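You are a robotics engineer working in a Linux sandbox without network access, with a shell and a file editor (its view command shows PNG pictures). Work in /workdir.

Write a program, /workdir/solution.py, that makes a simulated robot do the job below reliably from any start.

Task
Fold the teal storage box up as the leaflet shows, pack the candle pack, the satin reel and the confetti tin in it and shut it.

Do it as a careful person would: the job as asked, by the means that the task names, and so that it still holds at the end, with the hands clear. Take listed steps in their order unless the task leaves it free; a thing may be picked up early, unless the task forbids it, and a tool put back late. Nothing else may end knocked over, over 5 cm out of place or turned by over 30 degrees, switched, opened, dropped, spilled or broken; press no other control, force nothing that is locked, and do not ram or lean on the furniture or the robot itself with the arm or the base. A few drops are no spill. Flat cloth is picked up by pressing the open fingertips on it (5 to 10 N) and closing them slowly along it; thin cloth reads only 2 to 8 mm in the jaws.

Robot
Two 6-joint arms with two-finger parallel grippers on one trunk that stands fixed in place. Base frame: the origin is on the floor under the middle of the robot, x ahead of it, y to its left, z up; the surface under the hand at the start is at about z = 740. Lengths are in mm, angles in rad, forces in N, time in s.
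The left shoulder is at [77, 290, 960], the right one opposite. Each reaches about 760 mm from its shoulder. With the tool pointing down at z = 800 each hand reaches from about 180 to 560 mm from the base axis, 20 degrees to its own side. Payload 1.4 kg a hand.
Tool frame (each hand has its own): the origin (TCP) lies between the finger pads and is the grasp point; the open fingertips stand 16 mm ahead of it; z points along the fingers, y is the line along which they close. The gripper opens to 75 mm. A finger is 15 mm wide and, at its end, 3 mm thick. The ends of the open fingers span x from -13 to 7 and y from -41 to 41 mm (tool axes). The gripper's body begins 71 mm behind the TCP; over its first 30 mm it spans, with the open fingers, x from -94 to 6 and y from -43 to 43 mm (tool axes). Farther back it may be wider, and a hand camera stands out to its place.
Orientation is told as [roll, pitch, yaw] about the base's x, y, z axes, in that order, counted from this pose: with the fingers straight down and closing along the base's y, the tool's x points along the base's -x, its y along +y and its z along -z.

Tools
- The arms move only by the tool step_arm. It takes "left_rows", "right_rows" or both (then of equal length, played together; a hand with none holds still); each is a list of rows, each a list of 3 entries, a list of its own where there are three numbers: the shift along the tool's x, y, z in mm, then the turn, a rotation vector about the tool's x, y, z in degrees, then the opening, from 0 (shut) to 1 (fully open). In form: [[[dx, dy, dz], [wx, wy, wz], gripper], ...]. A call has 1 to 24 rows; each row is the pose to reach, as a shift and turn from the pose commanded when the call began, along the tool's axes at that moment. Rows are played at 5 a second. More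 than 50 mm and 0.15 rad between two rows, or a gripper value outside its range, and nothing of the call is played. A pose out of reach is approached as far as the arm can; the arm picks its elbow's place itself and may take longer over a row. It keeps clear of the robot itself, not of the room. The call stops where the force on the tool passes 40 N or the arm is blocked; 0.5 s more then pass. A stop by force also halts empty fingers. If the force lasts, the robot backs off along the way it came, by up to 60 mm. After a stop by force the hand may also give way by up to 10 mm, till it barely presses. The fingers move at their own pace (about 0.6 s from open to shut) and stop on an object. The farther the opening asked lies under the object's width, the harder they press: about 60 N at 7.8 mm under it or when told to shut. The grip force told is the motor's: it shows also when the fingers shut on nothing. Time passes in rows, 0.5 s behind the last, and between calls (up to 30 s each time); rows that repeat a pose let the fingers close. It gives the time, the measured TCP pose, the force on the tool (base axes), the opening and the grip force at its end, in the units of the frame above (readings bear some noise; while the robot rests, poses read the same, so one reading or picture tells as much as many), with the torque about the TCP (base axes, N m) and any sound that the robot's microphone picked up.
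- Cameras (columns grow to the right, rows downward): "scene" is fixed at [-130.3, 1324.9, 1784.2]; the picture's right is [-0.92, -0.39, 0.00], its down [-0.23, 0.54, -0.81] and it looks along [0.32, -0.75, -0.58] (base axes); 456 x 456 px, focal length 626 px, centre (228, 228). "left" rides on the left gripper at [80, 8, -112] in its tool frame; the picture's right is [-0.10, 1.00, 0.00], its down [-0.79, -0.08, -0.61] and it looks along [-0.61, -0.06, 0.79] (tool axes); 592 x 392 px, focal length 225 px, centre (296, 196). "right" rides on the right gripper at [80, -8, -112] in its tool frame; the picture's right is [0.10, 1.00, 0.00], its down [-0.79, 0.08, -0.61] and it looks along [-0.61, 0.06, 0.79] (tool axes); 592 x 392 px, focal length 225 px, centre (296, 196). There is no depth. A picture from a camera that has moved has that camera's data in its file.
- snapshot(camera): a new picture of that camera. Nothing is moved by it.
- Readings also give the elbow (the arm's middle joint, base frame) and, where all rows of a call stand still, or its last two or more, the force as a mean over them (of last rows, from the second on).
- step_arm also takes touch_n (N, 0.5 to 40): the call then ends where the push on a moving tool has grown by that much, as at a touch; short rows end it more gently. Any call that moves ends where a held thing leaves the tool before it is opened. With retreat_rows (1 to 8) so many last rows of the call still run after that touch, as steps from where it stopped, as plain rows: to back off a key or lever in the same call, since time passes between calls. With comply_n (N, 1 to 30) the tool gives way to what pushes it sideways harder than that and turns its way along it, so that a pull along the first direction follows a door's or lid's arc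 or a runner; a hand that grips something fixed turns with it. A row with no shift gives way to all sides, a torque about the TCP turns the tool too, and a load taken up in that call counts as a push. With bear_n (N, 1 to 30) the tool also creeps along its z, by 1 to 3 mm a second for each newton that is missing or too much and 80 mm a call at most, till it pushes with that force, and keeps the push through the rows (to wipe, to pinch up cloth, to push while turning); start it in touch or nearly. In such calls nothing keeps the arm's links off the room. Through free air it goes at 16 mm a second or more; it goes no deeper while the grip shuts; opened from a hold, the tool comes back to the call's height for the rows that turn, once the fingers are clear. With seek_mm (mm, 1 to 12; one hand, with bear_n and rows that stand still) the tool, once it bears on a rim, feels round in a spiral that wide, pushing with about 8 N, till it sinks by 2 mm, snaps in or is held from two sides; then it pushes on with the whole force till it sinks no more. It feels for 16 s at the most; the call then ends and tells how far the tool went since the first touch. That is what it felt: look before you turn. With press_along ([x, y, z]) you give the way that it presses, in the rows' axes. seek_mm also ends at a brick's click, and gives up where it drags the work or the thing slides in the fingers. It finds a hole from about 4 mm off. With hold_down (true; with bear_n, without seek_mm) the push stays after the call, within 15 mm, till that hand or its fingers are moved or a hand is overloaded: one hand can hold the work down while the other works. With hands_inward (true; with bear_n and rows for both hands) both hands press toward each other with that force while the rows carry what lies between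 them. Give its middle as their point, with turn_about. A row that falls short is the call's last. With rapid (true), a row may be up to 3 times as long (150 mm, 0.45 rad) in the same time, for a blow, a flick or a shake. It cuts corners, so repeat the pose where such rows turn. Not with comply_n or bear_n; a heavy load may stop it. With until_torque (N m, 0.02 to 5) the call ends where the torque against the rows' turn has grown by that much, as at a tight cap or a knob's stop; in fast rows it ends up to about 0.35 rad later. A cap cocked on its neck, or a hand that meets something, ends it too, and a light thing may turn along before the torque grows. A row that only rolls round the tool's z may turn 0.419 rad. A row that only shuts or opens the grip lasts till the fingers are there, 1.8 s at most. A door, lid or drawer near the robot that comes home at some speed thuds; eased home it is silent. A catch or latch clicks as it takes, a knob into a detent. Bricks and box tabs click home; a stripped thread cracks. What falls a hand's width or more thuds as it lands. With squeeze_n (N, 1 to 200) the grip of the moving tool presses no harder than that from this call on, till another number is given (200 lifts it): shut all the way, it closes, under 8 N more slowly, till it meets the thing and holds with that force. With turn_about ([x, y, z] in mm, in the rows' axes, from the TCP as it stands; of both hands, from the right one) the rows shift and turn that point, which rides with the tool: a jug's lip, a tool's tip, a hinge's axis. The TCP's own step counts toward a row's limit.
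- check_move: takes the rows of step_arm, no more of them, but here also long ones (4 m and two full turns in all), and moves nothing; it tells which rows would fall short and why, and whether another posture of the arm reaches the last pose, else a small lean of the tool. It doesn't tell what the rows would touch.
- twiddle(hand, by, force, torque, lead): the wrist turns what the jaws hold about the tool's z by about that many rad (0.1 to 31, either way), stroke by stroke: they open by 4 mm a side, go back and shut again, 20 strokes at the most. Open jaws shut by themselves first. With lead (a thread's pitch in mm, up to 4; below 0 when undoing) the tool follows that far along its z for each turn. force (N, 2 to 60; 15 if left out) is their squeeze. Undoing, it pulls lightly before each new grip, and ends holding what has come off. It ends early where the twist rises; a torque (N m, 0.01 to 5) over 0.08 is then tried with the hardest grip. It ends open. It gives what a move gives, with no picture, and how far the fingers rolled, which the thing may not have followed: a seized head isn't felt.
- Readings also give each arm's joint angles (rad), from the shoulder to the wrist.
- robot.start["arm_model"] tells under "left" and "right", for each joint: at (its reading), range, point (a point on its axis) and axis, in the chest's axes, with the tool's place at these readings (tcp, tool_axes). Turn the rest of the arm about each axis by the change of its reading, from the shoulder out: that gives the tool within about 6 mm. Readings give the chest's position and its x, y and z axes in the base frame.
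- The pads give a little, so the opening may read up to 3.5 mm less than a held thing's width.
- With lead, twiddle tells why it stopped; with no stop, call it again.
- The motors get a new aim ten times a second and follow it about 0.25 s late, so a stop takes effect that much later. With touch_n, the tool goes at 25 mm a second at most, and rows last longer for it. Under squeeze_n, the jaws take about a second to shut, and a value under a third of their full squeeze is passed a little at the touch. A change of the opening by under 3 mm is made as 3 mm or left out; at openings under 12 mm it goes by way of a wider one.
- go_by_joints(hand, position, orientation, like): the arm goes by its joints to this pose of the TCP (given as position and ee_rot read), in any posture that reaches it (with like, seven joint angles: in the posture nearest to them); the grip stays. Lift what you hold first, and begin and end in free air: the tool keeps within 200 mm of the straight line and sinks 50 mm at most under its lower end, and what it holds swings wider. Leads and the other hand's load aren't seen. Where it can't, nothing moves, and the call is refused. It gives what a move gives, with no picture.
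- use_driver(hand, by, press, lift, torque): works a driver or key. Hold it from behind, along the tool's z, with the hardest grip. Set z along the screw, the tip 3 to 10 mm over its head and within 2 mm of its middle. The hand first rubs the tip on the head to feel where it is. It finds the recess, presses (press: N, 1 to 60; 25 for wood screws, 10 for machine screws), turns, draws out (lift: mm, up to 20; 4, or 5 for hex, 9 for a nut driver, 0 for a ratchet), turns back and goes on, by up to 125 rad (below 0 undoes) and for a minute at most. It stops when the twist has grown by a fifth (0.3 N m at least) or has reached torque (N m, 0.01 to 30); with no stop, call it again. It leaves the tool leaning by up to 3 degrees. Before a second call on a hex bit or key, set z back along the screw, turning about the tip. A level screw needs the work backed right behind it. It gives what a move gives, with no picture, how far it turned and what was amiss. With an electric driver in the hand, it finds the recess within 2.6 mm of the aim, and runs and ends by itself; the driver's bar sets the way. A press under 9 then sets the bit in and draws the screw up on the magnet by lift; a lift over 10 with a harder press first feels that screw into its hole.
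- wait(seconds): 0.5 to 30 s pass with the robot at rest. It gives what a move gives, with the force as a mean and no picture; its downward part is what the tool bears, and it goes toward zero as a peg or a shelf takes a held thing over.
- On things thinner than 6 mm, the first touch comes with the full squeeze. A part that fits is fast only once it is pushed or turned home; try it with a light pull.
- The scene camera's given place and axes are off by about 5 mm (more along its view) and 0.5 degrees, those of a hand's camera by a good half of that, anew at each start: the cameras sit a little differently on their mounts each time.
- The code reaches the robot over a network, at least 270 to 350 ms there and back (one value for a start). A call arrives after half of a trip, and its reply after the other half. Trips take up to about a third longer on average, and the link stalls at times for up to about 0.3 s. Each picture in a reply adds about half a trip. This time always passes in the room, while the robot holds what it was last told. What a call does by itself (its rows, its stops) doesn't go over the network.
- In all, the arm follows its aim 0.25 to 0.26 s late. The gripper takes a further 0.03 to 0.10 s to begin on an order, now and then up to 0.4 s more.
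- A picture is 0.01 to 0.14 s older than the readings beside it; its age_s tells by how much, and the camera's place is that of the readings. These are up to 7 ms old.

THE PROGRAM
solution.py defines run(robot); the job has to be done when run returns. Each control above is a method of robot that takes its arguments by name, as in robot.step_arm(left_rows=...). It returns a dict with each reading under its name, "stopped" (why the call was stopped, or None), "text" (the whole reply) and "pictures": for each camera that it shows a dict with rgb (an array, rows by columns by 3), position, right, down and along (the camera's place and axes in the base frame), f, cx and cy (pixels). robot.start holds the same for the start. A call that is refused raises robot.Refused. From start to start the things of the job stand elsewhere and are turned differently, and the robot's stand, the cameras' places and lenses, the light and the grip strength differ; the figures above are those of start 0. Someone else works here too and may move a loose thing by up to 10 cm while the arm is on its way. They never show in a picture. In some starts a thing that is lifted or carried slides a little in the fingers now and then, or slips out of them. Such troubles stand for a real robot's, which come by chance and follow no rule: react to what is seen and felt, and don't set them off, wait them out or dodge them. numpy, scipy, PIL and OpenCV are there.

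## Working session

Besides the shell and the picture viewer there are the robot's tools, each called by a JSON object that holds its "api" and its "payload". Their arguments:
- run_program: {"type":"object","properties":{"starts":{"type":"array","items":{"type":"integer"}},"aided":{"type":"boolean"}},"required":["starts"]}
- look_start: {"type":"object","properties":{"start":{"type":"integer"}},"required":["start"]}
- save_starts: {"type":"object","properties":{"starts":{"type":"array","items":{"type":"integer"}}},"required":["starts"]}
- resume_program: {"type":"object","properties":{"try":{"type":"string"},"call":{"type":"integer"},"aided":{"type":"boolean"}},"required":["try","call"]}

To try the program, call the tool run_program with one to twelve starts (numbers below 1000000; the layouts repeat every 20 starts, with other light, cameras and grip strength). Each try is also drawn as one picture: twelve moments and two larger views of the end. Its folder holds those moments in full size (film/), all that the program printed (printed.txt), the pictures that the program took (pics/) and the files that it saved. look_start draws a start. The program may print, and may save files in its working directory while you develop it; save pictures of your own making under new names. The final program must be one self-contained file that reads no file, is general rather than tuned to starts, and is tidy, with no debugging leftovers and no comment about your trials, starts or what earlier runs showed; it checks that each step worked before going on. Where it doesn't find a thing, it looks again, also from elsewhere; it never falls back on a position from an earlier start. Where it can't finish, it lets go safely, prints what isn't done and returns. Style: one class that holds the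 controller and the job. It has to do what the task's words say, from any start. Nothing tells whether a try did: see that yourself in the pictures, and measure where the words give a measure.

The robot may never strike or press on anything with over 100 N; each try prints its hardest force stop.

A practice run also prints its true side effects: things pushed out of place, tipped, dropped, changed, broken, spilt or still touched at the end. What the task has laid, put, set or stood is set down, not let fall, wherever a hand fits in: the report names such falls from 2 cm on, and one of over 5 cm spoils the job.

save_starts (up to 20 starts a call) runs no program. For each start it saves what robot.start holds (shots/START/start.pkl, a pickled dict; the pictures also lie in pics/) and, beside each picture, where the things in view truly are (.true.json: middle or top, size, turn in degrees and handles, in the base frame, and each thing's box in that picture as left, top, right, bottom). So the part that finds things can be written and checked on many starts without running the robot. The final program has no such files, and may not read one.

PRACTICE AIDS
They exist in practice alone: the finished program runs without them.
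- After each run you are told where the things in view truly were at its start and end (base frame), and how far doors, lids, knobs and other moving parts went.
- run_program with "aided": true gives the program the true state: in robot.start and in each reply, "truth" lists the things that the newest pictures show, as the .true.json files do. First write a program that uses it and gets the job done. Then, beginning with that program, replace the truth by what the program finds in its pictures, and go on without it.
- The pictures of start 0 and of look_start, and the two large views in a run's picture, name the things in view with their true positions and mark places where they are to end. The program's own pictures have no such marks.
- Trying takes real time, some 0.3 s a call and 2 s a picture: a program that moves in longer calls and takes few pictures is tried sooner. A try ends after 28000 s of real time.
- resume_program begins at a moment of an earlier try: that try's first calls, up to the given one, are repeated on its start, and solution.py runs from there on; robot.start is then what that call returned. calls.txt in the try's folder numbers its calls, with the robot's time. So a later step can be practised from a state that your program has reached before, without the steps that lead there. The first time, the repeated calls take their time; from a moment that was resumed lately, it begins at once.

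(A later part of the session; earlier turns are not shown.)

```bash
cd /workdir && cat parts/30_blank.py parts/40_see.py parts/45_lens.py
```

```text
    # ------------------------------------------------------------------ the blank

    def build_blank(self):
        """Panels as (parent, outward direction, distance of the crease, outline), and points on their edges."""
        def mirrored(outline):
            return [(-x, y) for x, y in outline[::-1]]

        def whole(half):
            return half + mirrored(half)

        def arc(x, y, radius, start, end):
            return [(x + radius * np.cos(a), y + radius * np.sin(a)) for a in np.radians(np.linspace(start, end, 5))]

        ear = [(90, 59.8), (141, 59.8), (145, 63.8), (145, 100), (119, 114.2), (90, 116)]
        self.panels = {
            "base": (None, None, None, whole([(93.5, -56.5), (93.5, 56.5)])),
            "front": ("base", (0, -1), 56.5, whole(arc(0, -117.3, 11, 90, 0) + [(90, -117.3), (90, -56.5)])),
            "back": ("base", (0, 1), 56.5, whole([(90, 56.5), (90, 117.7)])),
            "lid": ("back", (0, 1), 117.7, whole([(82, 117.7), (82, 228)])),
            "tuck": ("lid", (0, 1), 228, whole([(78.6, 228)] + arc(58, 263.6, 20.6, 0, 90)))}
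        sides = {
            "front ear": ("front", 90, [(x, -y) for x, y in ear[::-1]]),
            "back ear": ("back", 90, ear),
            "outer": ("base", 93.5, [(93.5, -58), (154.5, -58), (154.5, 58), (93.5, 58)]),
            "top": ("outer", 154.5, [(154.5, -54.5), (161.3, -54.3), (161.3, 54.3), (154.5, 54.5)]),
            "inner": ("top", 161.3, [(161.3, -54.3), (223.2, -51), (223.2, 51), (161.3, 54.3)]),
            "wing": ("lid", 82, [(82, 120.5), (92, 122.7), (105, 129.2), (118, 141.3), (129, 155.6),
                                 (136.6, 169), (136.6, 204), (82, 223)])}
        for side, sign in (("right ", 1), ("left ", -1)):
            for name, (parent, crease, outline) in sides.items():
                self.panels[side + name] = (side + parent if parent in sides else parent, (sign, 0), crease,
                                            outline if sign > 0 else mirrored(outline))
        self.index = {name: i for i, name in enumerate(self.panels)}
        self.carried = np.eye(len(self.panels), dtype=bool)
        self.plan = np.full((900, 1000), -1, np.int8)
        self.hinge_axes, self.hinge_points = np.zeros((2, len(self.panels), 3))
        for i, (parent, outward, crease, outline) in enumerate(self.panels.values()):
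            cv2.fillPoly(self.plan, [np.round((np.array(outline) + (250, 140)) * 32).astype(np.int32)], i, shift=4)
            if parent:
                self.carried[i] |= self.carried[self.index[parent]]
                self.hinge_axes[i, :2], self.hinge_points[i, :2] = (outward[1], -outward[0]), np.multiply(outward, crease)
        loops = [(i, panel[3], False) for i, panel in enumerate(self.panels.values())]
        for x in (-87.6, 87.6):
            for y in (-30, 30):
                loops.append((0, [(x - 2.4, y - 11.7), (x - 2.4, y + 11.7), (x + 2.4, y + 11.7), (x + 2.4, y - 11.7)], True))
        rim = []
        for owner, outline, is_slot in loops:
            for start, end in zip(np.array(outline), np.roll(outline, -1, axis=0)):
                length = np.linalg.norm(end - start)
                count = int(length / 4)
                for part in (np.arange(count) + 0.5) / max(count, 1):
                    point, normal = start + part * (end - start), (end - start)[::-1] * (1, -1) / length
                    beyond = -1 if is_slot else self.panel_at(point + 0.8 * normal)
                    if beyond < owner:
                        rim.append([*point, *normal, owner, beyond])
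        rim = np.array(rim)
        self.rim_points, self.rim_normals = rim[:, :2], rim[:, 2:4]
        self.rim_owner, self.rim_beyond = rim[:, 4].astype(int), rim[:, 5].astype(int)

    def panel_at(self, points):
        columns = np.clip(np.round((points[..., 0] + 250) * 2), 0, 999).astype(int)
        rows = np.clip(np.round((points[..., 1] + 140) * 2), 0, 899).astype(int)
        return self.plan[rows, columns]

    def box(self, state=None):
        place = (self.state if state is None else state)[self.BOX_STATE]
        return self.frame(self.rot([place[3], place[4], 0]) @ self.rot([0, 0, place[5]]), place[:3])

    def angle(self, name):
        return np.degrees(self.state[self.CREASE_STATE + self.index[name]])

    def panel_frames(self, state=None):
        """For each panel, the move from the flat blank's middle plane to its place in the box frame."""
        angles = (self.state if state is None else state)[self.CREASE_STATE:]
        frames = [self.shift(z=self.CARD / 2)]
        for i, panel in list(enumerate(self.panels.values()))[1:]:
            frames.append(frames[self.index[panel[0]]] @ self.about(self.hinge_axes[i] * angles[i], self.hinge_points[i]))
        return np.array(frames)

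    def visible_rim(self, frames, eye):
        """Edge points that show from an eye: their numbers, places, outward normals and tangents."""
        axes = frames[self.rim_owner, :3, :3]
        points = np.einsum("nij,nj->ni", axes[:, :, :2], self.rim_points) + frames[self.rim_owner, :3, 3]
        normals = np.einsum("nij,nj->ni", axes[:, :, :2], self.rim_normals)
        tangents = np.cross(axes[:, :, 2], normals)
        views = (eye - points) / np.linalg.norm(eye - points, axis=1, keepdims=True)
        facing = (views * axes[:, :, 2]).sum(1)
        across = np.cross(tangents, views)
        across *= (np.sign((across * normals).sum(1)) / (np.linalg.norm(across, axis=1) + 1e-9))[:, None]
        onward = np.einsum("nij,nj->ni", frames[self.rim_beyond, :3, :2], self.rim_normals)
        cut = self.rim_beyond < 0
        shown = (np.abs(facing) > 0.12) & (cut | ((onward * across).sum(1) < -0.1))
        points = points + np.where(cut[:, None], axes[:, :, 2] * np.sign(facing)[:, None], across) * self.CARD / 2
        for i, frame in enumerate(frames):
            local_eye, local = (eye - frame[:3, 3]) @ frame[:3, :3], (points - frame[:3, 3]) @ frame[:3, :3]
            behind = np.flatnonzero(shown & (local[:, 2] * local_eye[2] < 0) & (self.rim_owner != i) & (self.rim_beyond != i))
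            hits = local_eye + (local[behind] - local_eye) * (local_eye[2] / (local_eye[2] - local[behind, 2:]))
            shown[behind[self.panel_at(hits) == i]] = False
        return np.flatnonzero(shown), points[shown], across[shown], tangents[shown]

    # ------------------------------------------------------------------ seeing

    def told_camera(self, picture):
        axes = np.array([picture["right"], picture["down"], picture["along"]]).T
        return self.frame(Rotation.from_matrix(axes).as_matrix(), picture["position"])

    def lens(self, hand, errors=None):
        """The camera's true pose on its hand."""
        errors = self.state[self.ARM_STATE[hand]] if errors is None else errors
        mount = self.mount[hand]
        return self.frame(self.rot(errors[15:18]) @ mount[:3, :3], mount[:3, 3] + errors[12:15])

    def camera(self, view, errors=None):
        return self.true_pose(view["hand"], view["joints"], errors) @ self.lens(view["hand"], errors)

    @staticmethod
    def project(view, points):
        return points[..., :2] / np.maximum(points[..., 2:], 1.0) * view["f"] + (view["cx"] - 0.5, view["cy"] - 0.5)

    def hand_solids(self, gap, margin=0.0):
        """Corner points of convex solids that make up a hand, in its own frame."""
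        solids = []
        for sign in (-1, 1):
            for pair in zip(self.FINGER, self.FINGER[1:]):
                solids.append([(x, sign * y, z + margin * (z == 0)) for z, back, thick in pair
                               for x in (back - margin, 6.5 + margin) for y in (gap / 2 - margin, gap / 2 + thick + margin)])
        solids.append([(x, y, z) for x in (-94, 6.5 + margin) for y in (-45 - margin, 45 + margin) for z in (-76 + margin, -100)])
        solids.append([(x, y, z) for x in (-78, -10) for y in (-34, 34) for z in (-100, -230)])
        return np.array(solids, float)

    def take_view(self, hand, picture=None):
        """A hand camera's picture with its tealness and a mask of where the hands hide the scene."""
        view = dict(picture or self.robot.snapshot(camera=hand)["pictures"][hand], hand=hand)
        told = self.told_camera(view) @ self.inverse(self.mount[hand])
        view["joints"] = self.solve_joints(hand, told, self.joints(hand))[0]
        red, green, blue = cv2.split(cv2.GaussianBlur(view["rgb"].astype(np.float32), (0, 0), 0.7))
        view["teal"] = np.minimum((green + blue) / 2, green * 1.04) - red
        view["purity"] = view["teal"] / (green + 12) * (blue < 1.25 * green + 4)
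        view["hidden"] = np.zeros(red.shape, np.float32)
        to_camera = self.inverse(self.camera(view))
        for other in self.HANDS:
            pose = self.inverse(self.lens(hand)) if other == hand else to_camera @ self.true_pose(other, self.joints(other))
            for solid in self.apply(pose, self.hand_solids(self.reading[other + "_finger_gap"], 2.5)):
                if solid[:, 2].max() > 20 and (other == hand or solid[:, 2].min() > 5):
                    corners = self.project(view, solid[solid[:, 2] > 5])
                    cv2.fillConvexPoly(view["hidden"], cv2.convexHull(corners.round().astype(np.int32)), 1.0)
        view["hidden"][int(1.6 * view["cy"]):, int(0.45 * view["cx"]):int(1.55 * view["cx"])] = 1
        view["rays"] = self.sample_rays(view)
        return view

    def edge_model(self, view, state):
        """The edge points that a view should show in a state, with their pixels and outward directions."""
        frames = self.panel_frames(state)
        eye = self.inverse(self.box(state)) @ self.camera(view, state[self.ARM_STATE[view["hand"]]])
        numbers, points, across, tangents = self.visible_rim(frames, eye[:3, 3])
        to_camera = self.inverse(eye)
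        local = self.apply(to_camera, points)
        pixels = self.project(view, local)
        keep = (local[:, 2] > 25) & (np.abs(pixels - (view["cx"], view["cy"])) < (view["cx"] - 3, view["cy"] - 3)).all(1)
        keep[keep] = view["hidden"][pixels[keep, 1].astype(int), pixels[keep, 0].astype(int)] == 0
        pixels, local = pixels[keep], local[keep]
        normals = (self.project(view, local + tangents[keep] @ eye[:3, :3]) - pixels)[:, ::-1] * (1, -1)
        normals /= np.linalg.norm(normals, axis=1, keepdims=True) + 1e-9
        outward = ((self.project(view, local + across[keep] @ eye[:3, :3]) - pixels) * normals).sum(1)
        return {"numbers": numbers[keep], "points": points[keep], "local": local, "pixels": pixels,
                "normals": normals * np.sign(outward)[:, None], "scale": np.abs(outward), "frames": frames, "eye": eye}

    @staticmethod
    def find_edges(view, model, windows):
        """Along each normal, the offset of the likeliest step down from teal, and whether there is one."""
        count = len(model["pixels"])
        if not count:
            return np.zeros(0), np.zeros(0, bool)
        windows = np.broadcast_to(windows, count)[:, None]
        half = np.ceil(windows.max()) + 2.5
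        offsets = np.arange(-half, half + 0.1, 0.5)
        grid = (model["pixels"][:, None] + model["normals"][:, None] * offsets[:, None]).astype(np.float32)
        teal, purity, hidden = (cv2.remap(view[key], grid, None, cv2.INTER_LINEAR, borderValue=border)
                                for key, border in (("teal", 0), ("purity", 0), ("hidden", 1)))
        offsets, slope = offsets[4:-4], teal[:, 2:-6] - teal[:, 6:-2]
        drop = (teal[:, 1:-7] - np.minimum(teal[:, 6:-2], teal[:, 7:-1])) / np.maximum(teal[:, 1:-7], 18)
        valid = (purity[:, :-8] > 0.22) & (hidden[:, :-8] + hidden[:, 8:] == 0) & (drop > 0.35) & (np.abs(offsets) <= windows)
        valid[:, 1:-1] &= (slope[:, 1:-1] >= slope[:, 2:]) & (slope[:, 1:-1] >= slope[:, :-2])
        merit = valid * np.minimum(drop, 0.7) * np.exp(-0.8 * (offsets / windows) ** 2)
        best, rows = np.clip(merit.argmax(1), 1, len(offsets) - 2), np.arange(count)
        before, at, after = slope[rows, best - 1], slope[rows, best], slope[rows, best + 1]
        return offsets[best] + 0.25 * np.clip((before - after) / (before - 2 * at + after + 1e-6), -1, 1), merit[rows, best] > 0

    def edge_jacobian(self, view, state, model):
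        """How each edge point moves along its normal in the picture with each part of the state."""
        local, normals, arm = model["local"], model["normals"], self.ARM_STATE[view["hand"]]
        pull = np.c_[normals, -(normals * local[:, :2]).sum(1) / local[:, 2]] * view["f"] / local[:, 2:]
        camera, box = self.camera(view, state[arm]), self.box(state)
        if "twists" not in view:
            view["twists"] = np.array([self.twist(camera, self.camera(view, state[arm] + step)) / 1e-5
                                       for step in np.eye(24) * 1e-5]).T
        jac = np.zeros((len(local), len(state)))
        in_room, in_box = pull @ camera[:3, :3].T, pull @ model["eye"][:3, :3].T
        jac[:, arm] = -np.c_[in_room, np.cross(local @ camera[:3, :3].T, in_room)] @ view["twists"]
        jac[:, self.BOX_STATE] = np.c_[in_room, np.cross(model["points"] @ box[:3, :3].T, in_room)]
        for i, frame in list(enumerate(model["frames"]))[1:]:
            moved = self.carried[self.rim_owner[model["numbers"]], i]
            lever = model["points"][moved] - self.apply(frame, self.hinge_points[i])
            jac[moved, self.CREASE_STATE + i] = np.cross(lever, in_box[moved]) @ frame[:3, :3] @ self.hinge_axes[i]
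        return jac

    def fit(self, views, state, widths=(24, 16, 10, 6, 4, 3, 2, 2)):
        """Pull a state onto the edges seen, held by the present estimate; gives it and its covariance."""
        cov = self.cov
        for width in widths:
            parts = []
            for view in views:
                model = self.edge_model(view, state)
                jac = self.edge_jacobian(view, state, model)
                slack = 1.2 + 0.6 * model["scale"]
                windows = np.maximum(np.minimum(2.5 * np.sqrt(((jac @ self.cov) * jac).sum(1)) + slack, width), slack)
                offsets, found = self.find_edges(view, model, windows)
                parts.append(np.c_[jac, offsets, windows, np.hypot(1.0, 1.2 * model["scale"])][found])
            parts = np.vstack(parts)
            jac, (offsets, windows, sigmas) = parts[:, :-3], parts[:, -3:].T
            offsets = offsets + jac @ (state - self.state)
            change = state - self.state
            for spread in (1.0, 0.6, 0.4, 0.4):
                weights = 1 / (1 + ((offsets - jac @ change) / (spread * windows)) ** 2) ** 2 / (sigmas ** 2 + (windows / 5) ** 2)
                cov = np.linalg.solve(np.eye(len(state)) + self.cov @ (jac.T * weights) @ jac, self.cov)
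                change = cov @ (jac.T * weights) @ offsets
            state = self.state + change
        return state, (cov + cov.T) / 2

    def support(self, view, state=None, panels=None, slack=1.5):
        """How many of the edge points due in a view are found there, and how many are due."""
        model = self.edge_model(view, self.state if state is None else state)
        found = self.find_edges(view, model, slack + 0.5 * model["scale"])[1]
        if panels:
            found = found[np.isin(self.rim_owner[model["numbers"]], [self.index[p] for p in panels])]
        return int(found.sum()), len(found)

    def age(self, view):
        """The local part of an arm's error fades as the arm moves on."""
        hand = view["hand"]
        kept = 0.9 * np.exp(-np.linalg.norm(view["joints"] - self.seen_at[hand]) / 0.3)
        local = np.arange(self.ARM_STATE[hand].stop - 6, self.ARM_STATE[hand].stop)
        self.state[local] *= kept
        self.cov[local] *= kept
        self.cov[:, local] *= kept
        self.cov[local, local] += (1 - kept ** 2) * np.square(self.ARM_SIGMA[-6:])
        self.seen_at[hand] = view["joints"]

    def expect(self, name, degrees, spread):
        """Start a crease's estimate afresh."""
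        i = self.CREASE_STATE + self.index[name]
        self.cov[i], self.cov[:, i] = 0, 0
        self.state[i], self.cov[i, i] = np.radians(degrees), np.radians(spread) ** 2

    def disturb(self, slide, lift=0.0):
        """Allow that the box has slid or tipped by about so many mm."""
        self.cov[self.BOX_STATE, self.BOX_STATE] += np.diag(np.square([slide, slide, lift, lift / 80, lift / 80, slide / 120]))

    def sample_rays(self, view):
        """A grid of a view's rays, which of them meet teal, and which end too far off for that to be telling."""
        teal, hidden = view["purity"] > 0.25, view["hidden"] > 0
        rows, columns = np.multiply(np.nonzero((teal & ~hidden | ~binary_fill_holes(teal | hidden))[::9, ::9]), 9)
        rays, camera = np.c_[columns - view["cx"], rows - view["cy"], np.full(len(rows), view["f"])], self.camera(view)
        ways = rays @ camera[:3, :3].T
        ends = camera[:3, 3] + ways * (self.TABLE - camera[2, 3]) / np.minimum(ways[:, 2:], -1)
        return rays, teal[rows, columns], (ends[:, 0] > 690) | (np.abs(ends[:, 1] - 100) > 450)

    def mismatch(self, views, state):
        """How badly the box's silhouette in a state covers the teal in some views, from 0 to 1."""
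        wrong, right = 0, 30
        to_panels = np.linalg.inv(self.box(state) @ self.panel_frames(state))
        for view in views:
            rays, teal, far = view["rays"]
            eyes = to_panels @ self.camera(view, state[self.ARM_STATE[view["hand"]]])
            rays = rays @ eyes[:, :3, :3].transpose(0, 2, 1)
            depth = -eyes[:, 2:3, 3] / rays[..., 2]
            hit = self.panel_at(eyes[:, None, :2, 3] + rays[..., :2] * depth[..., None])
            covered = ((hit == np.arange(len(eyes))[:, None]) & (depth > 0)).any(0)
            wrong, right = wrong + np.where(covered, ~teal, teal & ~far).sum(), right + (covered & teal).sum()
        return wrong / (wrong + right)

    def search(self, views, state, place=True, creases=()):
        """Vary the box's place on the table and some creases, one at a time, for the best silhouette."""
        spans = {self.CREASE_STATE + self.index[name]: 1.2 for name in creases}
        if place:
            spans.update(zip(self.BOX_STATE.start + np.array([0, 1, 5]), (100, 100, 0.4)))
        for zoom in (1, 0.6, 0.4, 0.25, 0.15, 0.08):
            for i, span in spans.items():
                trials = state + np.outer((0, 1, -1, 2, -2, 3, -3, 4, -4), np.eye(len(state))[i]) * span * zoom / 4
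                state = min(trials, key=lambda trial: self.mismatch(views, trial) + 0.01 * abs(trial[i] - self.state[i]) / span)
        return state

    def agreement(self, views, state):
        """How well a state explains some views: the share of its edges found, less its silhouette's mismatch."""
        found, due = np.sum([self.support(view, state) for view in views], axis=0)
        return (found + 15) / (due + 25) - self.mismatch(views, state)

    def observe(self, hands, creases=()):
        """Update the estimate from new pictures. Where they agree badly with it, search for a box that no hand holds
        and for the angles of some creases. Gives how far the box then turned out to be from where it was thought."""
        views = self.views = [self.take_view(hand) for hand in hands]
        for view in views:
            self.age(view)
        best, before, moved = self.fit(views, self.state), self.box(), 0.0
        merit = self.agreement(views, best[0])
        if creases or (merit < 0.55 and not self.holding):
            self.state = self.search(views, self.state, not self.holding, creases)
            self.disturb(0 if self.holding else 12)
            for name in creases:
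                self.expect(name, self.angle(name), 8)
            other = self.fit(views, self.state)
            if self.agreement(views, other[0]) > merit + 0.12:
                best, moved = other, np.linalg.norm(self.twist(before, self.box(other[0]))[:2])
        self.state, self.cov = best
        return moved

    def look(self, *hands, creases=()):
        if self.observe(hands, creases) > 25:
            raise RuntimeError("the box has shifted")
        return self.views

    def overhead(self, view, image, height, cell):
        """An image laid out on a level plane, rows along x from 100 and columns along y from -500."""
        x, y = np.meshgrid(np.arange(100, 800, cell), np.arange(-500, 600, cell), indexing="ij")
        local = self.apply(self.inverse(self.camera(view)), np.stack([x, y, np.full(x.shape, height)], -1))
        return cv2.remap(image, self.project(view, local).astype(np.float32), None, cv2.INTER_LINEAR) * (local[..., 2] > 20)

    def locate_blank(self, view):
        """Search the table for the flat blank's outline and fit it; tells whether it is there."""
        cell, size = 5.0, 125
        vote = np.where(view["purity"] > 0.25, 1, -1).astype(np.float32) * (1 - view["hidden"])
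        table = np.pad(self.overhead(view, vote, self.TABLE + self.CARD, cell), size // 2).astype(np.float32)
        x, y = (np.indices((size, size)) - size // 2) * cell
        best = (-np.inf,)
        for yaw in np.radians(np.arange(-270, 90, 4)):
            shape = self.panel_at(np.stack([x * np.cos(yaw) + y * np.sin(yaw), y * np.cos(yaw) - x * np.sin(yaw)], -1)) >= 0
            shape = shape.astype(np.float32)
            merit = cv2.matchTemplate(table, 2 * shape - cv2.dilate(shape, np.ones((7, 7))), cv2.TM_CCORR)
            _, top, _, (column, row) = cv2.minMaxLoc(merit)
            best = max(best, (top, 100 + row * cell, -500 + column * cell, yaw))
        self.state[self.BOX_STATE] = (best[1], best[2], self.TABLE, 0, 0, best[3])
        self.disturb(20)
        state, cov = self.fit([view], self.state)
        found, due = self.support(view, state)
        if found < max(80, 0.5 * due):
            return False
        self.state, self.cov = state, cov
        return True

    def fit_lens(self, view):
        """Refine where the camera sits on its hand from the outline of the open fingers."""
        hand = view["hand"]
        half = self.reading[hand + "_finger_gap"] / 2
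        points, tangents, outward = [], [], []
        for sign in (-1, 1):
            for start, end, count, side in self.FINGER_OUTLINE:
                line = (np.linspace(start, end, count) + (0, half, 0)) * (1, sign, 1)
                points += list(line)
                tangents += [(line[-1] - line[0]) * 0.01] * count
                outward += [np.multiply(side, (1, sign, 1))] * count
        points = np.array(points)
        light = cv2.GaussianBlur(view["rgb"][..., 1].astype(np.float32), (0, 0), 0.7)
        arm = self.ARM_STATE[hand]
        state = self.state
        for width in (14, 10, 6, 4, 2, 2):
            lens = self.lens(hand, state[arm])
            pixels, ahead, beside = (self.project(view, self.apply(self.inverse(lens), points + step))
                                     for step in (0, tangents, outward))
            normals = (ahead - pixels)[:, ::-1] * (1, -1)
            normals *= (np.sign(((beside - pixels) * normals).sum(1)) / np.linalg.norm(normals, axis=1))[:, None]
            offsets = np.arange(-width - 1, width + 1.1, 0.25)
            grid = (pixels[:, None] + normals[:, None] * offsets[:, None]).astype(np.float32)
            profile = cv2.remap(light, grid, None, cv2.INTER_CUBIC)
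            rise = profile[:, 8:] - profile[:, :-8]
            contrast = rise / (profile[:, :-8] + 10)
            contrast[:, 1:-1] *= (rise[:, 1:-1] >= rise[:, 2:]) & (rise[:, 1:-1] >= rise[:, :-2])
            jac = np.zeros((len(points), len(state)))
            for i in range(12, 18):
                nudged = self.inverse(self.lens(hand, state[arm] + np.eye(24)[i] * 1e-4))
                jac[:, arm.start + i] = ((self.project(view, self.apply(nudged, points)) - pixels) * normals).sum(1) / 1e-4
            change = state - self.state
            seen = offsets[5 + contrast[:, 1:-1].argmax(1)] + jac @ change
            for spread in (1.0, 0.5, 0.3):
                weights = (contrast[:, 1:-1].max(1) > 0.12) / (1 + ((seen - jac @ change) / (spread * width)) ** 2) ** 2
                cov = np.linalg.solve(np.eye(len(state)) + self.cov @ (jac.T * weights) @ jac, self.cov)
                change = cov @ (jac.T * weights) @ seen
            state = self.state + change
        if (weights > 0.3).mean() < 0.65:
            return False
        self.state, self.cov = state, (cov + cov.T) / 2
        return True

    def survey(self):
        """Find the blank, and learn the arms' errors by viewing it from several sides."""
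        views = [self.take_view(hand, self.reading["pictures"].get(hand)) for hand in self.HANDS]
        for view in views:
            self.fit_lens(view)
        found = self.locate_blank(views[0])
        for left, right in ((((340, 240, 900), -50, 10), ((370, -20, 900), 60, 15)), (((330, 200, 850), 0, 0), ((340, 0, 840), 20, 25)),
                            (((430, 280, 840), -95, 30), ((420, 40, 850), 100, 25, 60))):
            room = self.inverse(self.box())
            self.move(150, 1, left=room @ self.grip(*left), right=room @ self.grip(*right))
            found = found or any(self.locate_blank(self.take_view(hand)) for hand in self.HANDS)
            if found:
                self.observe(self.HANDS)
        if not found:
            raise RuntimeError("the blank is not to be seen")
        self.home(*self.HANDS)
        self.observe(self.HANDS)
```

{"api": "run_program", "payload": {"starts": [4,7,9,11,8,13], "aided": true}}

```text
start 4: the program ran to its end; ended at 111 s after 57 calls; force stops 0; side effects: none; picture: runs/080_start4/film.png
truly, at the start (base frame, mm): teal storage box middle [423.0, 131.0, 741.0], turned -117.0 degrees; candle pack middle [539.0, -184.0, 753.0], turned -81.0 degrees; teal storage box inside top [427.0, 129.0, 743.0], turned -117.0 degrees; satin reel middle [445.0, -193.0, 754.0], turned -94.0 degrees; confetti tin middle [365.0, -201.0, 754.0], turned -74.0 degrees; teal storage box right inner wall middle [335.0, -39.0, 741.0], turned to 0.0 degrees (shut 90.0, open 0.0); teal storage box right front ear middle [294.0, 68.0, 741.0], turned to -0.0 degrees (shut 90.0, open 0.0); teal storage box right wall top middle [351.0, -10.0, 741.0], turned to 0.0 degrees (shut 90.0, open 0.0);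 teal storage box front wall middle [346.0, 170.0, 741.0], turned to 0.0 degrees (shut 90.0, open 0.0); teal storage box right outer wall middle [366.0, 20.0, 741.0], turned to -0.0 degrees (shut 90.0, open 0.0); parts tray middle [460.0, -192.0, 745.0], turned -84.0 degrees; teal storage box right back ear middle [447.0, -11.0, 741.0], turned to 0.0 degrees (shut 90.0, open 0.0); teal storage box right lid wing middle [529.0, -42.0, 741.0], turned to 0.0 degrees (shut 90.0, open 0.0); teal storage box left front ear middle [400.0, 272.0, 741.0], turned to -0.0 degrees (shut 90.0, open 0.0); teal storage box back wall middle [501.0, 90.0, 741.0], turned to -0.0 degrees (shut 90.0, open 0.0); teal storage box left outer wall middle [480.0, 241.0, 741.0], turned to -0.0 degrees (shut 90.0, open 0.0)
truly, at the end (base frame, mm): teal storage box middle [433.0, 125.0, 742.0], turned -117.0 degrees; candle pack middle [539.0, -184.0, 753.0], turned -81.0 degrees; teal storage box inside top [437.0, 124.0, 743.0], turned -117.0 degrees; satin reel middle [445.0, -193.0, 754.0], turned -94.0 degrees; confetti tin middle [365.0, -201.0, 754.0], turned -74.0 degrees; teal storage box front wall middle [373.0, 156.0, 770.0], turned to 68.2 degrees (shut 90.0, open 0.0); teal storage box left front ear middle [425.0, 258.0, 769.0], turned to 0.0 degrees (shut 90.0, open 0.0); teal storage box left outer wall middle [489.0, 236.0, 742.0], turned to 0.1 degrees (shut 90.0, open 0.0); teal storage box left wall top middle [504.0, 266.0, 742.0], turned to -0.0 degrees (shut 90.0, open 0.0); parts tray middle [460.0, -192.0, 745.0], turned -84.0 degrees; teal storage box right inner wall middle [347.0, -45.0, 742.0], turned to -0.0 degrees (shut 90.0, open 0.0); teal storage box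 right front ear middle [321.0, 53.0, 769.0], turned to -0.0 degrees (shut 90.0, open 0.0); teal storage box left inner wall middle [520.0, 296.0, 742.0], turned to -0.0 degrees (shut 90.0, open 0.0); teal storage box right wall top middle [362.0, -15.0, 742.0], turned to -0.1 degrees (shut 90.0, open 0.0); teal storage box back wall middle [511.0, 86.0, 742.0], turned to -0.0 degrees (shut 90.0, open 0.0); teal storage box left back ear middle [561.0, 189.0, 742.0], turned to 0.2 degrees (shut 90.0, open 0.0)
truly, parts that move: teal storage box right inner wall turns from 90 (shut) to 0 (open) degrees: 0 at the start, 0 to 0 on the way, -0 at the end; teal storage box right front ear turns from 90 (shut) to 0 (open) degrees: -0 at the start, -0 to -0 on the way, -0 at the end; teal storage box right wall top turns from 90 (shut) to 0 (open) degrees: 0 at the start, -0.1 to 0 on the way, -0.1 at the end; teal storage box front wall turns from 90 (shut) to 0 (open) degrees: 0 at the start, 0 to 123.4 on the way, 68.2 at the end; teal storage box right outer wall turns from 90 (shut) to 0 (open) degrees: -0 at the start, -0 to 0.5 on the way, 0.4 at the end; teal storage box right back ear turns from 90 (shut) to 0 (open) degrees: 0 at the start, 0 to 0 on the way, 0 at the end; teal storage box right lid wing turns from 90 (shut) to 0 (open) degrees: 0 at the start, 0 to 0 on the way, 0 at the end; teal storage box left front ear turns from 90 (shut) to 0 (open) degrees: -0 at the start, -0 to -0 on the way, 0 at the end

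start 7: the program ran to its end; ended at 95 s after 48 calls; force stops 0; side effects: none; picture: runs/080_start7/film.png
truly, at the start (base frame, mm): teal storage box middle [406.0, 146.0, 741.0], turned -119.0 degrees; candle pack middle [536.0, -181.0, 753.0], turned -71.0 degrees; teal storage box inside top [410.0, 144.0, 743.0], turned -119.0 degrees; satin reel middle [445.0, -207.0, 754.0], turned -84.0 degrees; confetti tin middle [368.0, -230.0, 754.0], turned -64.0 degrees; teal storage box right front ear middle [276.0, 86.0, 741.0], turned to -0.0 degrees (shut 90.0, open 0.0); teal storage box front wall middle [330.0, 188.0, 741.0], turned to 0.0 degrees (shut 90.0, open 0.0); teal storage box right outer wall middle [347.0, 37.0, 741.0], turned to -0.0 degrees (shut 90.0, open 0.0); teal storage box right wall top middle [331.0, 8.0, 741.0], turned to 0.0 degrees (shut 90.0, open 0.0); parts tray middle [459.0, -203.0, 745.0], turned -74.0 degrees; teal storage box right inner wall middle [315.0, -22.0, 741.0], turned to 0.0 degrees (shut 90.0, open 0.0); teal storage box right back ear middle [427.0, 4.0, 741.0], turned to 0.0 degrees (shut 90.0, open 0.0); teal storage box back wall middle [483.0, 105.0, 741.0], turned to -0.0 degrees (shut 90.0, open 0.0); teal storage box left front ear middle [386.0, 288.0, 741.0], turned to -0.0 degrees (shut 90.0, open 0.0); teal storage box left outer wall middle [466.0, 255.0, 741.0], turned to -0.0 degrees (shut 90.0, open 0.0); teal storage box right lid wing middle [509.0, -28.0, 741.0], turned to 0.0 degrees (shut 90.0, open 0.0)
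truly, at the end (base frame, mm): teal storage box middle [422.0, 137.0, 742.0], turned -118.0 degrees; candle pack middle [536.0, -181.0, 753.0], turned -71.0 degrees; teal storage box inside top [426.0, 136.0, 743.0], turned -118.0 degrees; satin reel middle [445.0, -207.0, 754.0], turned -84.0 degrees; confetti tin middle [368.0, -230.0, 754.0], turned -64.0 degrees; teal storage box front wall middle [362.0, 170.0, 769.0], turned to 66.9 degrees (shut 90.0, open 0.0); teal storage box left front ear middle [416.0, 271.0, 768.0], turned to 0.0 degrees (shut 90.0, open 0.0); teal storage box left outer wall middle [480.0, 247.0, 742.0], turned to 0.1 degrees (shut 90.0, open 0.0); teal storage box left wall top middle [496.0, 277.0, 742.0], turned to -0.1 degrees (shut 90.0, open 0.0); teal storage box right front ear middle [308.0, 68.0, 768.0], turned to 0.0 degrees (shut 90.0, open 0.0); teal storage box right inner wall middle [332.0, -31.0, 742.0], turned to -0.1 degrees (shut 90.0, open 0.0); parts tray middle [459.0, -203.0, 745.0], turned -74.0 degrees; teal storage box left inner wall middle [512.0, 306.0, 742.0], turned to -0.0 degrees (shut 90.0, open 0.0); teal storage box right wall top middle [348.0, -2.0, 742.0], turned to -0.1 degrees (shut 90.0, open 0.0); teal storage box back wall middle [499.0, 97.0, 742.0], turned to -0.0 degrees (shut 90.0, open 0.0); teal storage box left back ear middle [552.0, 199.0, 742.0], turned to 0.3 degrees (shut 90.0, open 0.0)
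truly, parts that move: teal storage box right front ear turns from 90 (shut) to 0 (open) degrees: -0 at the start, -0 to -0 on the way, 0 at the end; teal storage box front wall turns from 90 (shut) to 0 (open) degrees: 0 at the start, 0 to 119.7 on the way, 66.9 at the end; teal storage box right outer wall turns from 90 (shut) to 0 (open) degrees: -0 at the start, -0 to 0.4 on the way, 0.2 at the end; teal storage box right wall top turns from 90 (shut) to 0 (open) degrees: 0 at the start, -0.1 to 0 on the way, -0.1 at the end; teal storage box right inner wall turns from 90 (shut) to 0 (open) degrees: 0 at the start, -0.1 to 0 on the way, -0.1 at the end; teal storage box right back ear turns from 90 (shut) to 0 (open) degrees: 0 at the start, 0 to 0 on the way, 0 at the end; teal storage box back wall turns from 90 (shut) to 0 (open) degrees: -0 at the start, -0 to 0.1 on the way, -0 at the end; teal storage box left front ear turns from 90 (shut) to 0 (open) degrees: -0 at the start, -0 to -0 on the way, 0 at the end

start 9: the program ran to its end; ended at 132 s after 71 calls; force stops 0; side effects: box front is still touched; picture: runs/080_start9/film.png
truly, at the start (base frame, mm): teal storage box middle [374.0, 166.0, 741.0], turned -97.0 degrees; candle pack middle [523.0, -197.0, 753.0], turned -84.0 degrees; teal storage box inside top [378.0, 166.0, 743.0], turned -97.0 degrees; satin reel middle [428.0, -203.0, 754.0], turned -97.0 degrees; confetti tin middle [348.0, -208.0, 754.0], turned -77.0 degrees; teal storage box front wall middle [288.0, 178.0, 741.0], turned to 0.0 degrees (shut 90.0, open 0.0); teal storage box right front ear middle [274.0, 64.0, 741.0], turned to -0.0 degrees (shut 90.0, open 0.0); teal storage box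 right outer wall middle [358.0, 43.0, 741.0], turned to -0.0 degrees (shut 90.0, open 0.0); teal storage box right wall top middle [353.0, 10.0, 741.0], turned to 0.0 degrees (shut 90.0, open 0.0); teal storage box back wall middle [460.0, 155.0, 741.0], turned to -0.0 degrees (shut 90.0, open 0.0); teal storage box right inner wall middle [349.0, -23.0, 741.0], turned to 0.0 degrees (shut 90.0, open 0.0); teal storage box right back ear middle [444.0, 41.0, 741.0], turned to 0.0 degrees (shut 90.0, open 0.0); teal storage box left front ear middle [304.0, 292.0, 741.0], turned to -0.0 degrees (shut 90.0, open 0.0); teal storage box left outer wall middle [390.0, 289.0, 741.0], turned to -0.0 degrees (shut 90.0, open 0.0); teal storage box left wall top middle [394.0, 323.0, 741.0], turned to 0.0 degrees (shut 90.0, open 0.0); teal storage box left back ear middle [474.0, 269.0, 741.0], turned to 0.0 degrees (shut 90.0, open 0.0)
truly, at the end (base frame, mm): teal storage box middle [391.0, 162.0, 742.0], turned -90.0 degrees; candle pack middle [523.0, -197.0, 753.0], turned -84.0 degrees; teal storage box inside top [395.0, 162.0, 743.0], turned -90.0 degrees; satin reel middle [428.0, -203.0, 754.0], turned -97.0 degrees; confetti tin middle [348.0, -208.0, 754.0], turned -77.0 degrees; teal storage box front wall middle [331.0, 162.0, 772.0], turned to 83.6 degrees (shut 90.0, open 0.0); teal storage box left front ear middle [331.0, 277.0, 771.0], turned to -0.2 degrees (shut 90.0, open 0.0); teal storage box left outer wall middle [391.0, 286.0, 743.0], turned to 0.8 degrees (shut 90.0, open 0.0); teal storage box left wall top middle [391.0, 320.0, 743.0], turned to 1.3 degrees (shut 90.0, open 0.0); teal storage box back wall middle [454.0, 162.0, 772.0],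 turned to 76.8 degrees (shut 90.0, open 0.0); teal storage box left back ear middle [455.0, 277.0, 771.0], turned to -0.8 degrees (shut 90.0, open 0.0); teal storage box left inner wall middle [391.0, 353.0, 745.0], turned to 1.3 degrees (shut 90.0, open 0.0); teal storage box lid middle [474.0, 161.0, 855.0], turned to -0.9 degrees (shut 90.0, open 0.0); teal storage box left lid wing middle [475.0, 266.0, 856.0], turned to 0.1 degrees (shut 90.0, open 0.0); teal storage box right front ear middle [330.0, 47.0, 770.0], turned to -0.0 degrees (shut 90.0, open 0.0); teal storage box right inner wall middle [390.0, -29.0, 742.0], turned to -0.0 degrees (shut 90.0, open 0.0)
truly, parts that move: teal storage box front wall turns from 90 (shut) to 0 (open) degrees: 0 at the start, 0 to 123.7 on the way, 83.6 at the end; teal storage box right front ear turns from 90 (shut) to 0 (open) degrees: -0 at the start, -0 to -0 on the way, -0 at the end; teal storage box right outer wall turns from 90 (shut) to 0 (open) degrees: -0 at the start, -0 to 0.5 on the way, 0.3 at the end; teal storage box right wall top turns from 90 (shut) to 0 (open) degrees: 0 at the start, -0.1 to 0 on the way, -0.1 at the end; teal storage box back wall turns from 90 (shut) to 0 (open) degrees: -0 at the start, -0 to 82.9 on the way, 76.8 at the end; teal storage box right inner wall turns from 90 (shut) to 0 (open) degrees: 0 at the start, 0 to 0 on the way, -0 at the end; teal storage box right back ear turns from 90 (shut) to 0 (open) degrees: 0 at the start, -3.7 to 1.8 on the way, 1.4 at the end; teal storage box left front ear turns from 90 (shut) to 0 (open) degrees: -0 at the start, -0.2 to 0.2 on the way, -0.2 at the end
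The box is folded, packed and shut.

start 11: the program ran to its end; ended at 133 s after 70 calls; force stops 0; side effects: box front is still touched; picture: runs/080_start11/film.png
truly, at the start (base frame, mm): teal storage box middle [378.0, 137.0, 741.0], turned -60.0 degrees; candle pack middle [542.0, -170.0, 753.0], turned -91.0 degrees; teal storage box inside top [381.0, 139.0, 743.0], turned -60.0 degrees; satin reel middle [447.0, -164.0, 754.0], turned -104.0 degrees; confetti tin middle [367.0, -159.0, 754.0], turned -84.0 degrees; teal storage box front wall middle [303.0, 93.0, 741.0], turned to 0.0 degrees (shut 90.0, open 0.0); parts tray middle [462.0, -165.0, 745.0], turned -94.0 degrees; teal storage box right front ear middle [362.0, -6.0, 741.0], turned to -0.0 degrees (shut 90.0, open 0.0); teal storage box left front ear middle [246.0, 193.0, 741.0], turned to -0.0 degrees (shut 90.0, open 0.0); teal storage box right outer wall middle [440.0, 29.0, 741.0], turned to -0.0 degrees (shut 90.0, open 0.0); teal storage box left outer wall middle [316.0, 244.0, 741.0], turned to -0.0 degrees (shut 90.0, open 0.0); teal storage box back wall middle [453.0, 180.0, 741.0], turned to -0.0 degrees (shut 90.0, open 0.0); teal storage box right wall top middle [457.0, 0.0, 741.0], turned to 0.0 degrees (shut 90.0, open 0.0); teal storage box right inner wall middle [474.0, -29.0, 741.0], turned to 0.0 degrees (shut 90.0, open 0.0); teal storage box left wall top middle [299.0, 273.0, 741.0], turned to 0.0 degrees (shut 90.0, open 0.0); teal storage box right back ear middle [510.0, 80.0, 741.0], turned to 0.0 degrees (shut 90.0, open 0.0)
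truly, at the end (base frame, mm): teal storage box middle [385.0, 158.0, 742.0], turned -91.0 degrees; candle pack middle [542.0, -170.0, 753.0], turned -91.0 degrees; teal storage box inside top [389.0, 158.0, 743.0], turned -91.0 degrees; satin reel middle [447.0, -164.0, 754.0], turned -104.0 degrees; confetti tin middle [367.0, -155.0, 754.0], turned -84.0 degrees; teal storage box front wall middle [325.0, 159.0, 772.0], turned to 83.8 degrees (shut 90.0, open 0.0); teal storage box left front ear middle [327.0, 274.0, 771.0], turned to -0.5 degrees (shut 90.0, open 0.0); teal storage box left outer wall middle [387.0, 282.0, 742.0], turned to 0.8 degrees (shut 90.0, open 0.0); teal storage box left wall top middle [387.0, 316.0, 743.0], turned to 1.3 degrees (shut 90.0, open 0.0); teal storage box back wall middle [448.0, 157.0, 772.0], turned to 77.3 degrees (shut 90.0, open 0.0); teal storage box left back ear middle [450.0, 272.0, 770.0], turned to -0.6 degrees (shut 90.0, open 0.0); teal storage box left inner wall middle [387.0, 349.0, 745.0], turned to 1.3 degrees (shut 90.0, open 0.0); teal storage box left lid wing middle [469.0, 262.0, 855.0], turned to 0.1 degrees (shut 90.0, open 0.0); teal storage box lid middle [468.0, 157.0, 855.0], turned to -0.8 degrees (shut 90.0, open 0.0); teal storage box right inner wall middle [383.0, -33.0, 742.0], turned to 0.0 degrees (shut 90.0, open 0.0); teal storage box right front ear middle [324.0, 44.0, 770.0], turned to -0.0 degrees (shut 90.0, open 0.0)
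truly, parts that move: teal storage box front wall turns from 90 (shut) to 0 (open) degrees: 0 at the start, 0 to 121.6 on the way, 83.8 at the end; teal storage box right front ear turns from 90 (shut) to 0 (open) degrees: -0 at the start, -0 to -0 on the way, -0 at the end; teal storage box left front ear turns from 90 (shut) to 0 (open) degrees: -0 at the start, -0.5 to 0.2 on the way, -0.5 at the end; teal storage box right outer wall turns from 90 (shut) to 0 (open) degrees: -0 at the start, -0.4 to 0.3 on the way, 0.2 at the end; teal storage box left outer wall turns from 90 (shut) to 0 (open) degrees: -0 at the start, -1 to 2.5 on the way, 0.8 at the end; teal storage box back wall turns from 90 (shut) to 0 (open) degrees: -0 at the start, -0 to 88.2 on the way, 77.3 at the end; teal storage box right wall top turns from 90 (shut) to 0 (open) degrees: 0 at the start, 0 to 0 on the way, -0 at the end; teal storage box right inner wall turns from 90 (shut) to 0 (open) degrees: 0 at the start, 0 to 0 on the way, 0 at the end
The box is folded, packed and shut.

start 8: the program ran to its end; ended at 161 s after 79 calls; force stops 0; side effects: box front is still touched; picture: runs/080_start8/film.png
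truly, at the start (base frame, mm): teal storage box middle [431.0, 136.0, 741.0], turned -61.0 degrees; candle pack middle [523.0, -178.0, 753.0], turned -77.0 degrees; teal storage box inside top [434.0, 138.0, 743.0], turned -61.0 degrees; satin reel middle [430.0, -194.0, 754.0], turned -90.0 degrees; confetti tin middle [351.0, -208.0, 754.0], turned -70.0 degrees; teal storage box front wall middle [355.0, 94.0, 741.0], turned to 0.0 degrees (shut 90.0, open 0.0); teal storage box left front ear middle [300.0, 195.0, 741.0], turned to -0.0 degrees (shut 90.0, open 0.0); parts tray middle [444.0, -192.0, 745.0], turned -80.0 degrees; teal storage box left outer wall middle [370.0, 245.0, 741.0], turned to -0.0 degrees (shut 90.0, open 0.0); teal storage box right front ear middle [412.0, -6.0, 741.0], turned to -0.0 degrees (shut 90.0, open 0.0); teal storage box left wall top middle [354.0, 274.0, 741.0], turned to 0.0 degrees (shut 90.0, open 0.0); teal storage box left inner wall middle [338.0, 303.0, 741.0], turned to 0.0 degrees (shut 90.0, open 0.0); teal storage box right outer wall middle [491.0, 28.0, 741.0], turned to -0.0 degrees (shut 90.0, open 0.0); teal storage box back wall middle [507.0, 179.0, 741.0], turned to -0.0 degrees (shut 90.0, open 0.0); teal storage box left back ear middle [450.0, 278.0, 741.0], turned to 0.0 degrees (shut 90.0, open 0.0); teal storage box right wall top middle [507.0, -2.0, 741.0], turned to 0.0 degrees (shut 90.0, open 0.0)
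truly, at the end (base frame, mm): teal storage box middle [377.0, 155.0, 742.0], turned -91.0 degrees; candle pack middle [523.0, -178.0, 753.0], turned -77.0 degrees; teal storage box inside top [381.0, 155.0, 743.0], turned -91.0 degrees; satin reel middle [430.0, -194.0, 754.0], turned -90.0 degrees; confetti tin middle [351.0, -208.0, 754.0], turned -70.0 degrees; teal storage box front wall middle [317.0, 157.0, 772.0], turned to 84.0 degrees (shut 90.0, open 0.0); teal storage box left front ear middle [320.0, 272.0, 771.0], turned to -0.3 degrees (shut 90.0, open 0.0); teal storage box left outer wall middle [380.0, 279.0, 742.0], turned to 0.8 degrees (shut 90.0, open 0.0); teal storage box left wall top middle [381.0, 313.0, 743.0], turned to 1.3 degrees (shut 90.0, open 0.0); teal storage box back wall middle [441.0, 154.0, 771.0], turned to 76.1 degrees (shut 90.0, open 0.0); teal storage box left back ear middle [444.0, 268.0, 770.0], turned to -0.6 degrees (shut 90.0, open 0.0); teal storage box left inner wall middle [382.0, 346.0, 745.0], turned to 1.3 degrees (shut 90.0, open 0.0); teal storage box left lid wing middle [465.0, 257.0, 855.0], turned to 0.3 degrees (shut 90.0, open 0.0); teal storage box right inner wall middle [372.0, -36.0, 742.0], turned to -0.0 degrees (shut 90.0, open 0.0); teal storage box lid middle [462.0, 153.0, 854.0], turned to -0.8 degrees (shut 90.0, open 0.0); teal storage box right front ear middle [314.0, 42.0, 770.0], turned to -0.0 degrees (shut 90.0, open 0.0)
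truly, parts that move: teal storage box front wall turns from 90 (shut) to 0 (open) degrees: 0 at the start, 0 to 124.4 on the way, 84 at the end; teal storage box left front ear turns from 90 (shut) to 0 (open) degrees: -0 at the start, -0.3 to 0.2 on the way, -0.3 at the end; teal storage box left outer wall turns from 90 (shut) to 0 (open) degrees: -0 at the start, -0 to 2.5 on the way, 0.8 at the end; teal storage box right front ear turns from 90 (shut) to 0 (open) degrees: -0 at the start, -0 to -0 on the way, -0 at the end; teal storage box left wall top turns from 90 (shut) to 0 (open) degrees: 0 at the start, 0 to 3.6 on the way, 1.3 at the end; teal storage box left inner wall turns from 90 (shut) to 0 (open) degrees: 0 at the start, 0 to 1.3 on the way, 1.3 at the end; teal storage box right outer wall turns from 90 (shut) to 0 (open) degrees: -0 at the start, -0.7 to 0.4 on the way, 0.1 at the end; teal storage box back wall turns from 90 (shut) to 0 (open) degrees: -0 at the start, -0.1 to 84.7 on the way, 76.1 at the end
The box is folded, packed and shut.

start 13: the program ran to its end; ended at 134 s after 71 calls; force stops 0; side effects: box front is still touched; picture: runs/080_start13/film.png
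truly, at the start (base frame, mm): teal storage box middle [412.0, 136.0, 741.0], turned -72.0 degrees; candle pack middle [531.0, -195.0, 753.0], turned -83.0 degrees; teal storage box inside top [415.0, 137.0, 743.0], turned -72.0 degrees; satin reel middle [436.0, -202.0, 754.0], turned -96.0 degrees; confetti tin middle [357.0, -207.0, 754.0], turned -76.0 degrees; parts tray middle [451.0, -201.0, 745.0], turned -86.0 degrees; teal storage box front wall middle [329.0, 109.0, 741.0], turned to 0.0 degrees (shut 90.0, open 0.0); teal storage box left front ear middle [295.0, 219.0, 741.0], turned to -0.0 degrees (shut 90.0, open 0.0); teal storage box right inner wall middle [470.0, -46.0, 741.0], turned to 0.0 degrees (shut 90.0, open 0.0); teal storage box right front ear middle [365.0, 0.0, 741.0], turned to -0.0 degrees (shut 90.0, open 0.0); teal storage box left outer wall middle [374.0, 254.0, 741.0], turned to -0.0 degrees (shut 90.0, open 0.0); teal storage box right wall top middle [460.0, -15.0, 741.0], turned to 0.0 degrees (shut 90.0, open 0.0); teal storage box left wall top middle [363.0, 286.0, 741.0], turned to 0.0 degrees (shut 90.0, open 0.0); teal storage box right outer wall middle [449.0, 17.0, 741.0], turned to -0.0 degrees (shut 90.0, open 0.0); teal storage box left inner wall middle [353.0, 318.0, 741.0], turned to 0.0 degrees (shut 90.0, open 0.0); teal storage box back wall middle [495.0, 162.0, 741.0], turned to -0.0 degrees (shut 90.0, open 0.0)
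truly, at the end (base frame, mm): teal storage box middle [392.0, 162.0, 742.0], turned -91.0 degrees; candle pack middle [531.0, -195.0, 753.0], turned -83.0 degrees; teal storage box inside top [396.0, 162.0, 744.0], turned -91.0 degrees; satin reel middle [436.0, -202.0, 754.0], turned -96.0 degrees; confetti tin middle [357.0, -207.0, 754.0], turned -76.0 degrees; teal storage box front wall middle [332.0, 163.0, 773.0], turned to 83.8 degrees (shut 90.0, open 0.0); teal storage box left front ear middle [334.0, 278.0, 772.0], turned to -0.2 degrees (shut 90.0, open 0.0); teal storage box left outer wall middle [394.0, 286.0, 743.0], turned to 0.8 degrees (shut 90.0, open 0.0); teal storage box left wall top middle [394.0, 320.0, 744.0], turned to 1.3 degrees (shut 90.0, open 0.0); teal storage box back wall middle [455.0, 161.0, 772.0], turned to 77.5 degrees (shut 90.0, open 0.0); teal storage box left back ear middle [457.0, 276.0, 771.0], turned to -0.6 degrees (shut 90.0, open 0.0); teal storage box left inner wall middle [395.0, 353.0, 746.0], turned to 1.3 degrees (shut 90.0, open 0.0); teal storage box left lid wing middle [477.0, 265.0, 856.0], turned to 0.1 degrees (shut 90.0, open 0.0); teal storage box lid middle [475.0, 160.0, 855.0], turned to -0.9 degrees (shut 90.0, open 0.0); teal storage box right front ear middle [331.0, 48.0, 771.0], turned to 0.1 degrees (shut 90.0, open 0.0); teal storage box right inner wall middle [389.0, -29.0, 742.0], turned to -0.0 degrees (shut 90.0, open 0.0)
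truly, parts that move: teal storage box front wall turns from 90 (shut) to 0 (open) degrees: 0 at the start, 0 to 122.8 on the way, 83.8 at the end; teal storage box left front ear turns from 90 (shut) to 0 (open) degrees: -0 at the start, -0.3 to 0.2 on the way, -0.2 at the end; teal storage box right inner wall turns from 90 (shut) to 0 (open) degrees: 0 at the start, -0.1 to 0 on the way, -0 at the end; teal storage box right front ear turns from 90 (shut) to 0 (open) degrees: -0 at the start, -0 to 0.2 on the way, 0.1 at the end; teal storage box left outer wall turns from 90 (shut) to 0 (open) degrees: -0 at the start, -0 to 2.4 on the way, 0.8 at the end; teal storage box right wall top turns from 90 (shut) to 0 (open) degrees: 0 at the start, -0.1 to 0 on the way, -0.1 at the end; teal storage box left wall top turns from 90 (shut) to 0 (open) degrees: 0 at the start, 0 to 2.6 on the way, 1.3 at the end; teal storage box right outer wall turns from 90 (shut) to 0 (open) degrees: -0 at the start, -0.3 to 0.5 on the way, 0.3 at the end
The box is folded, packed and shut.
```

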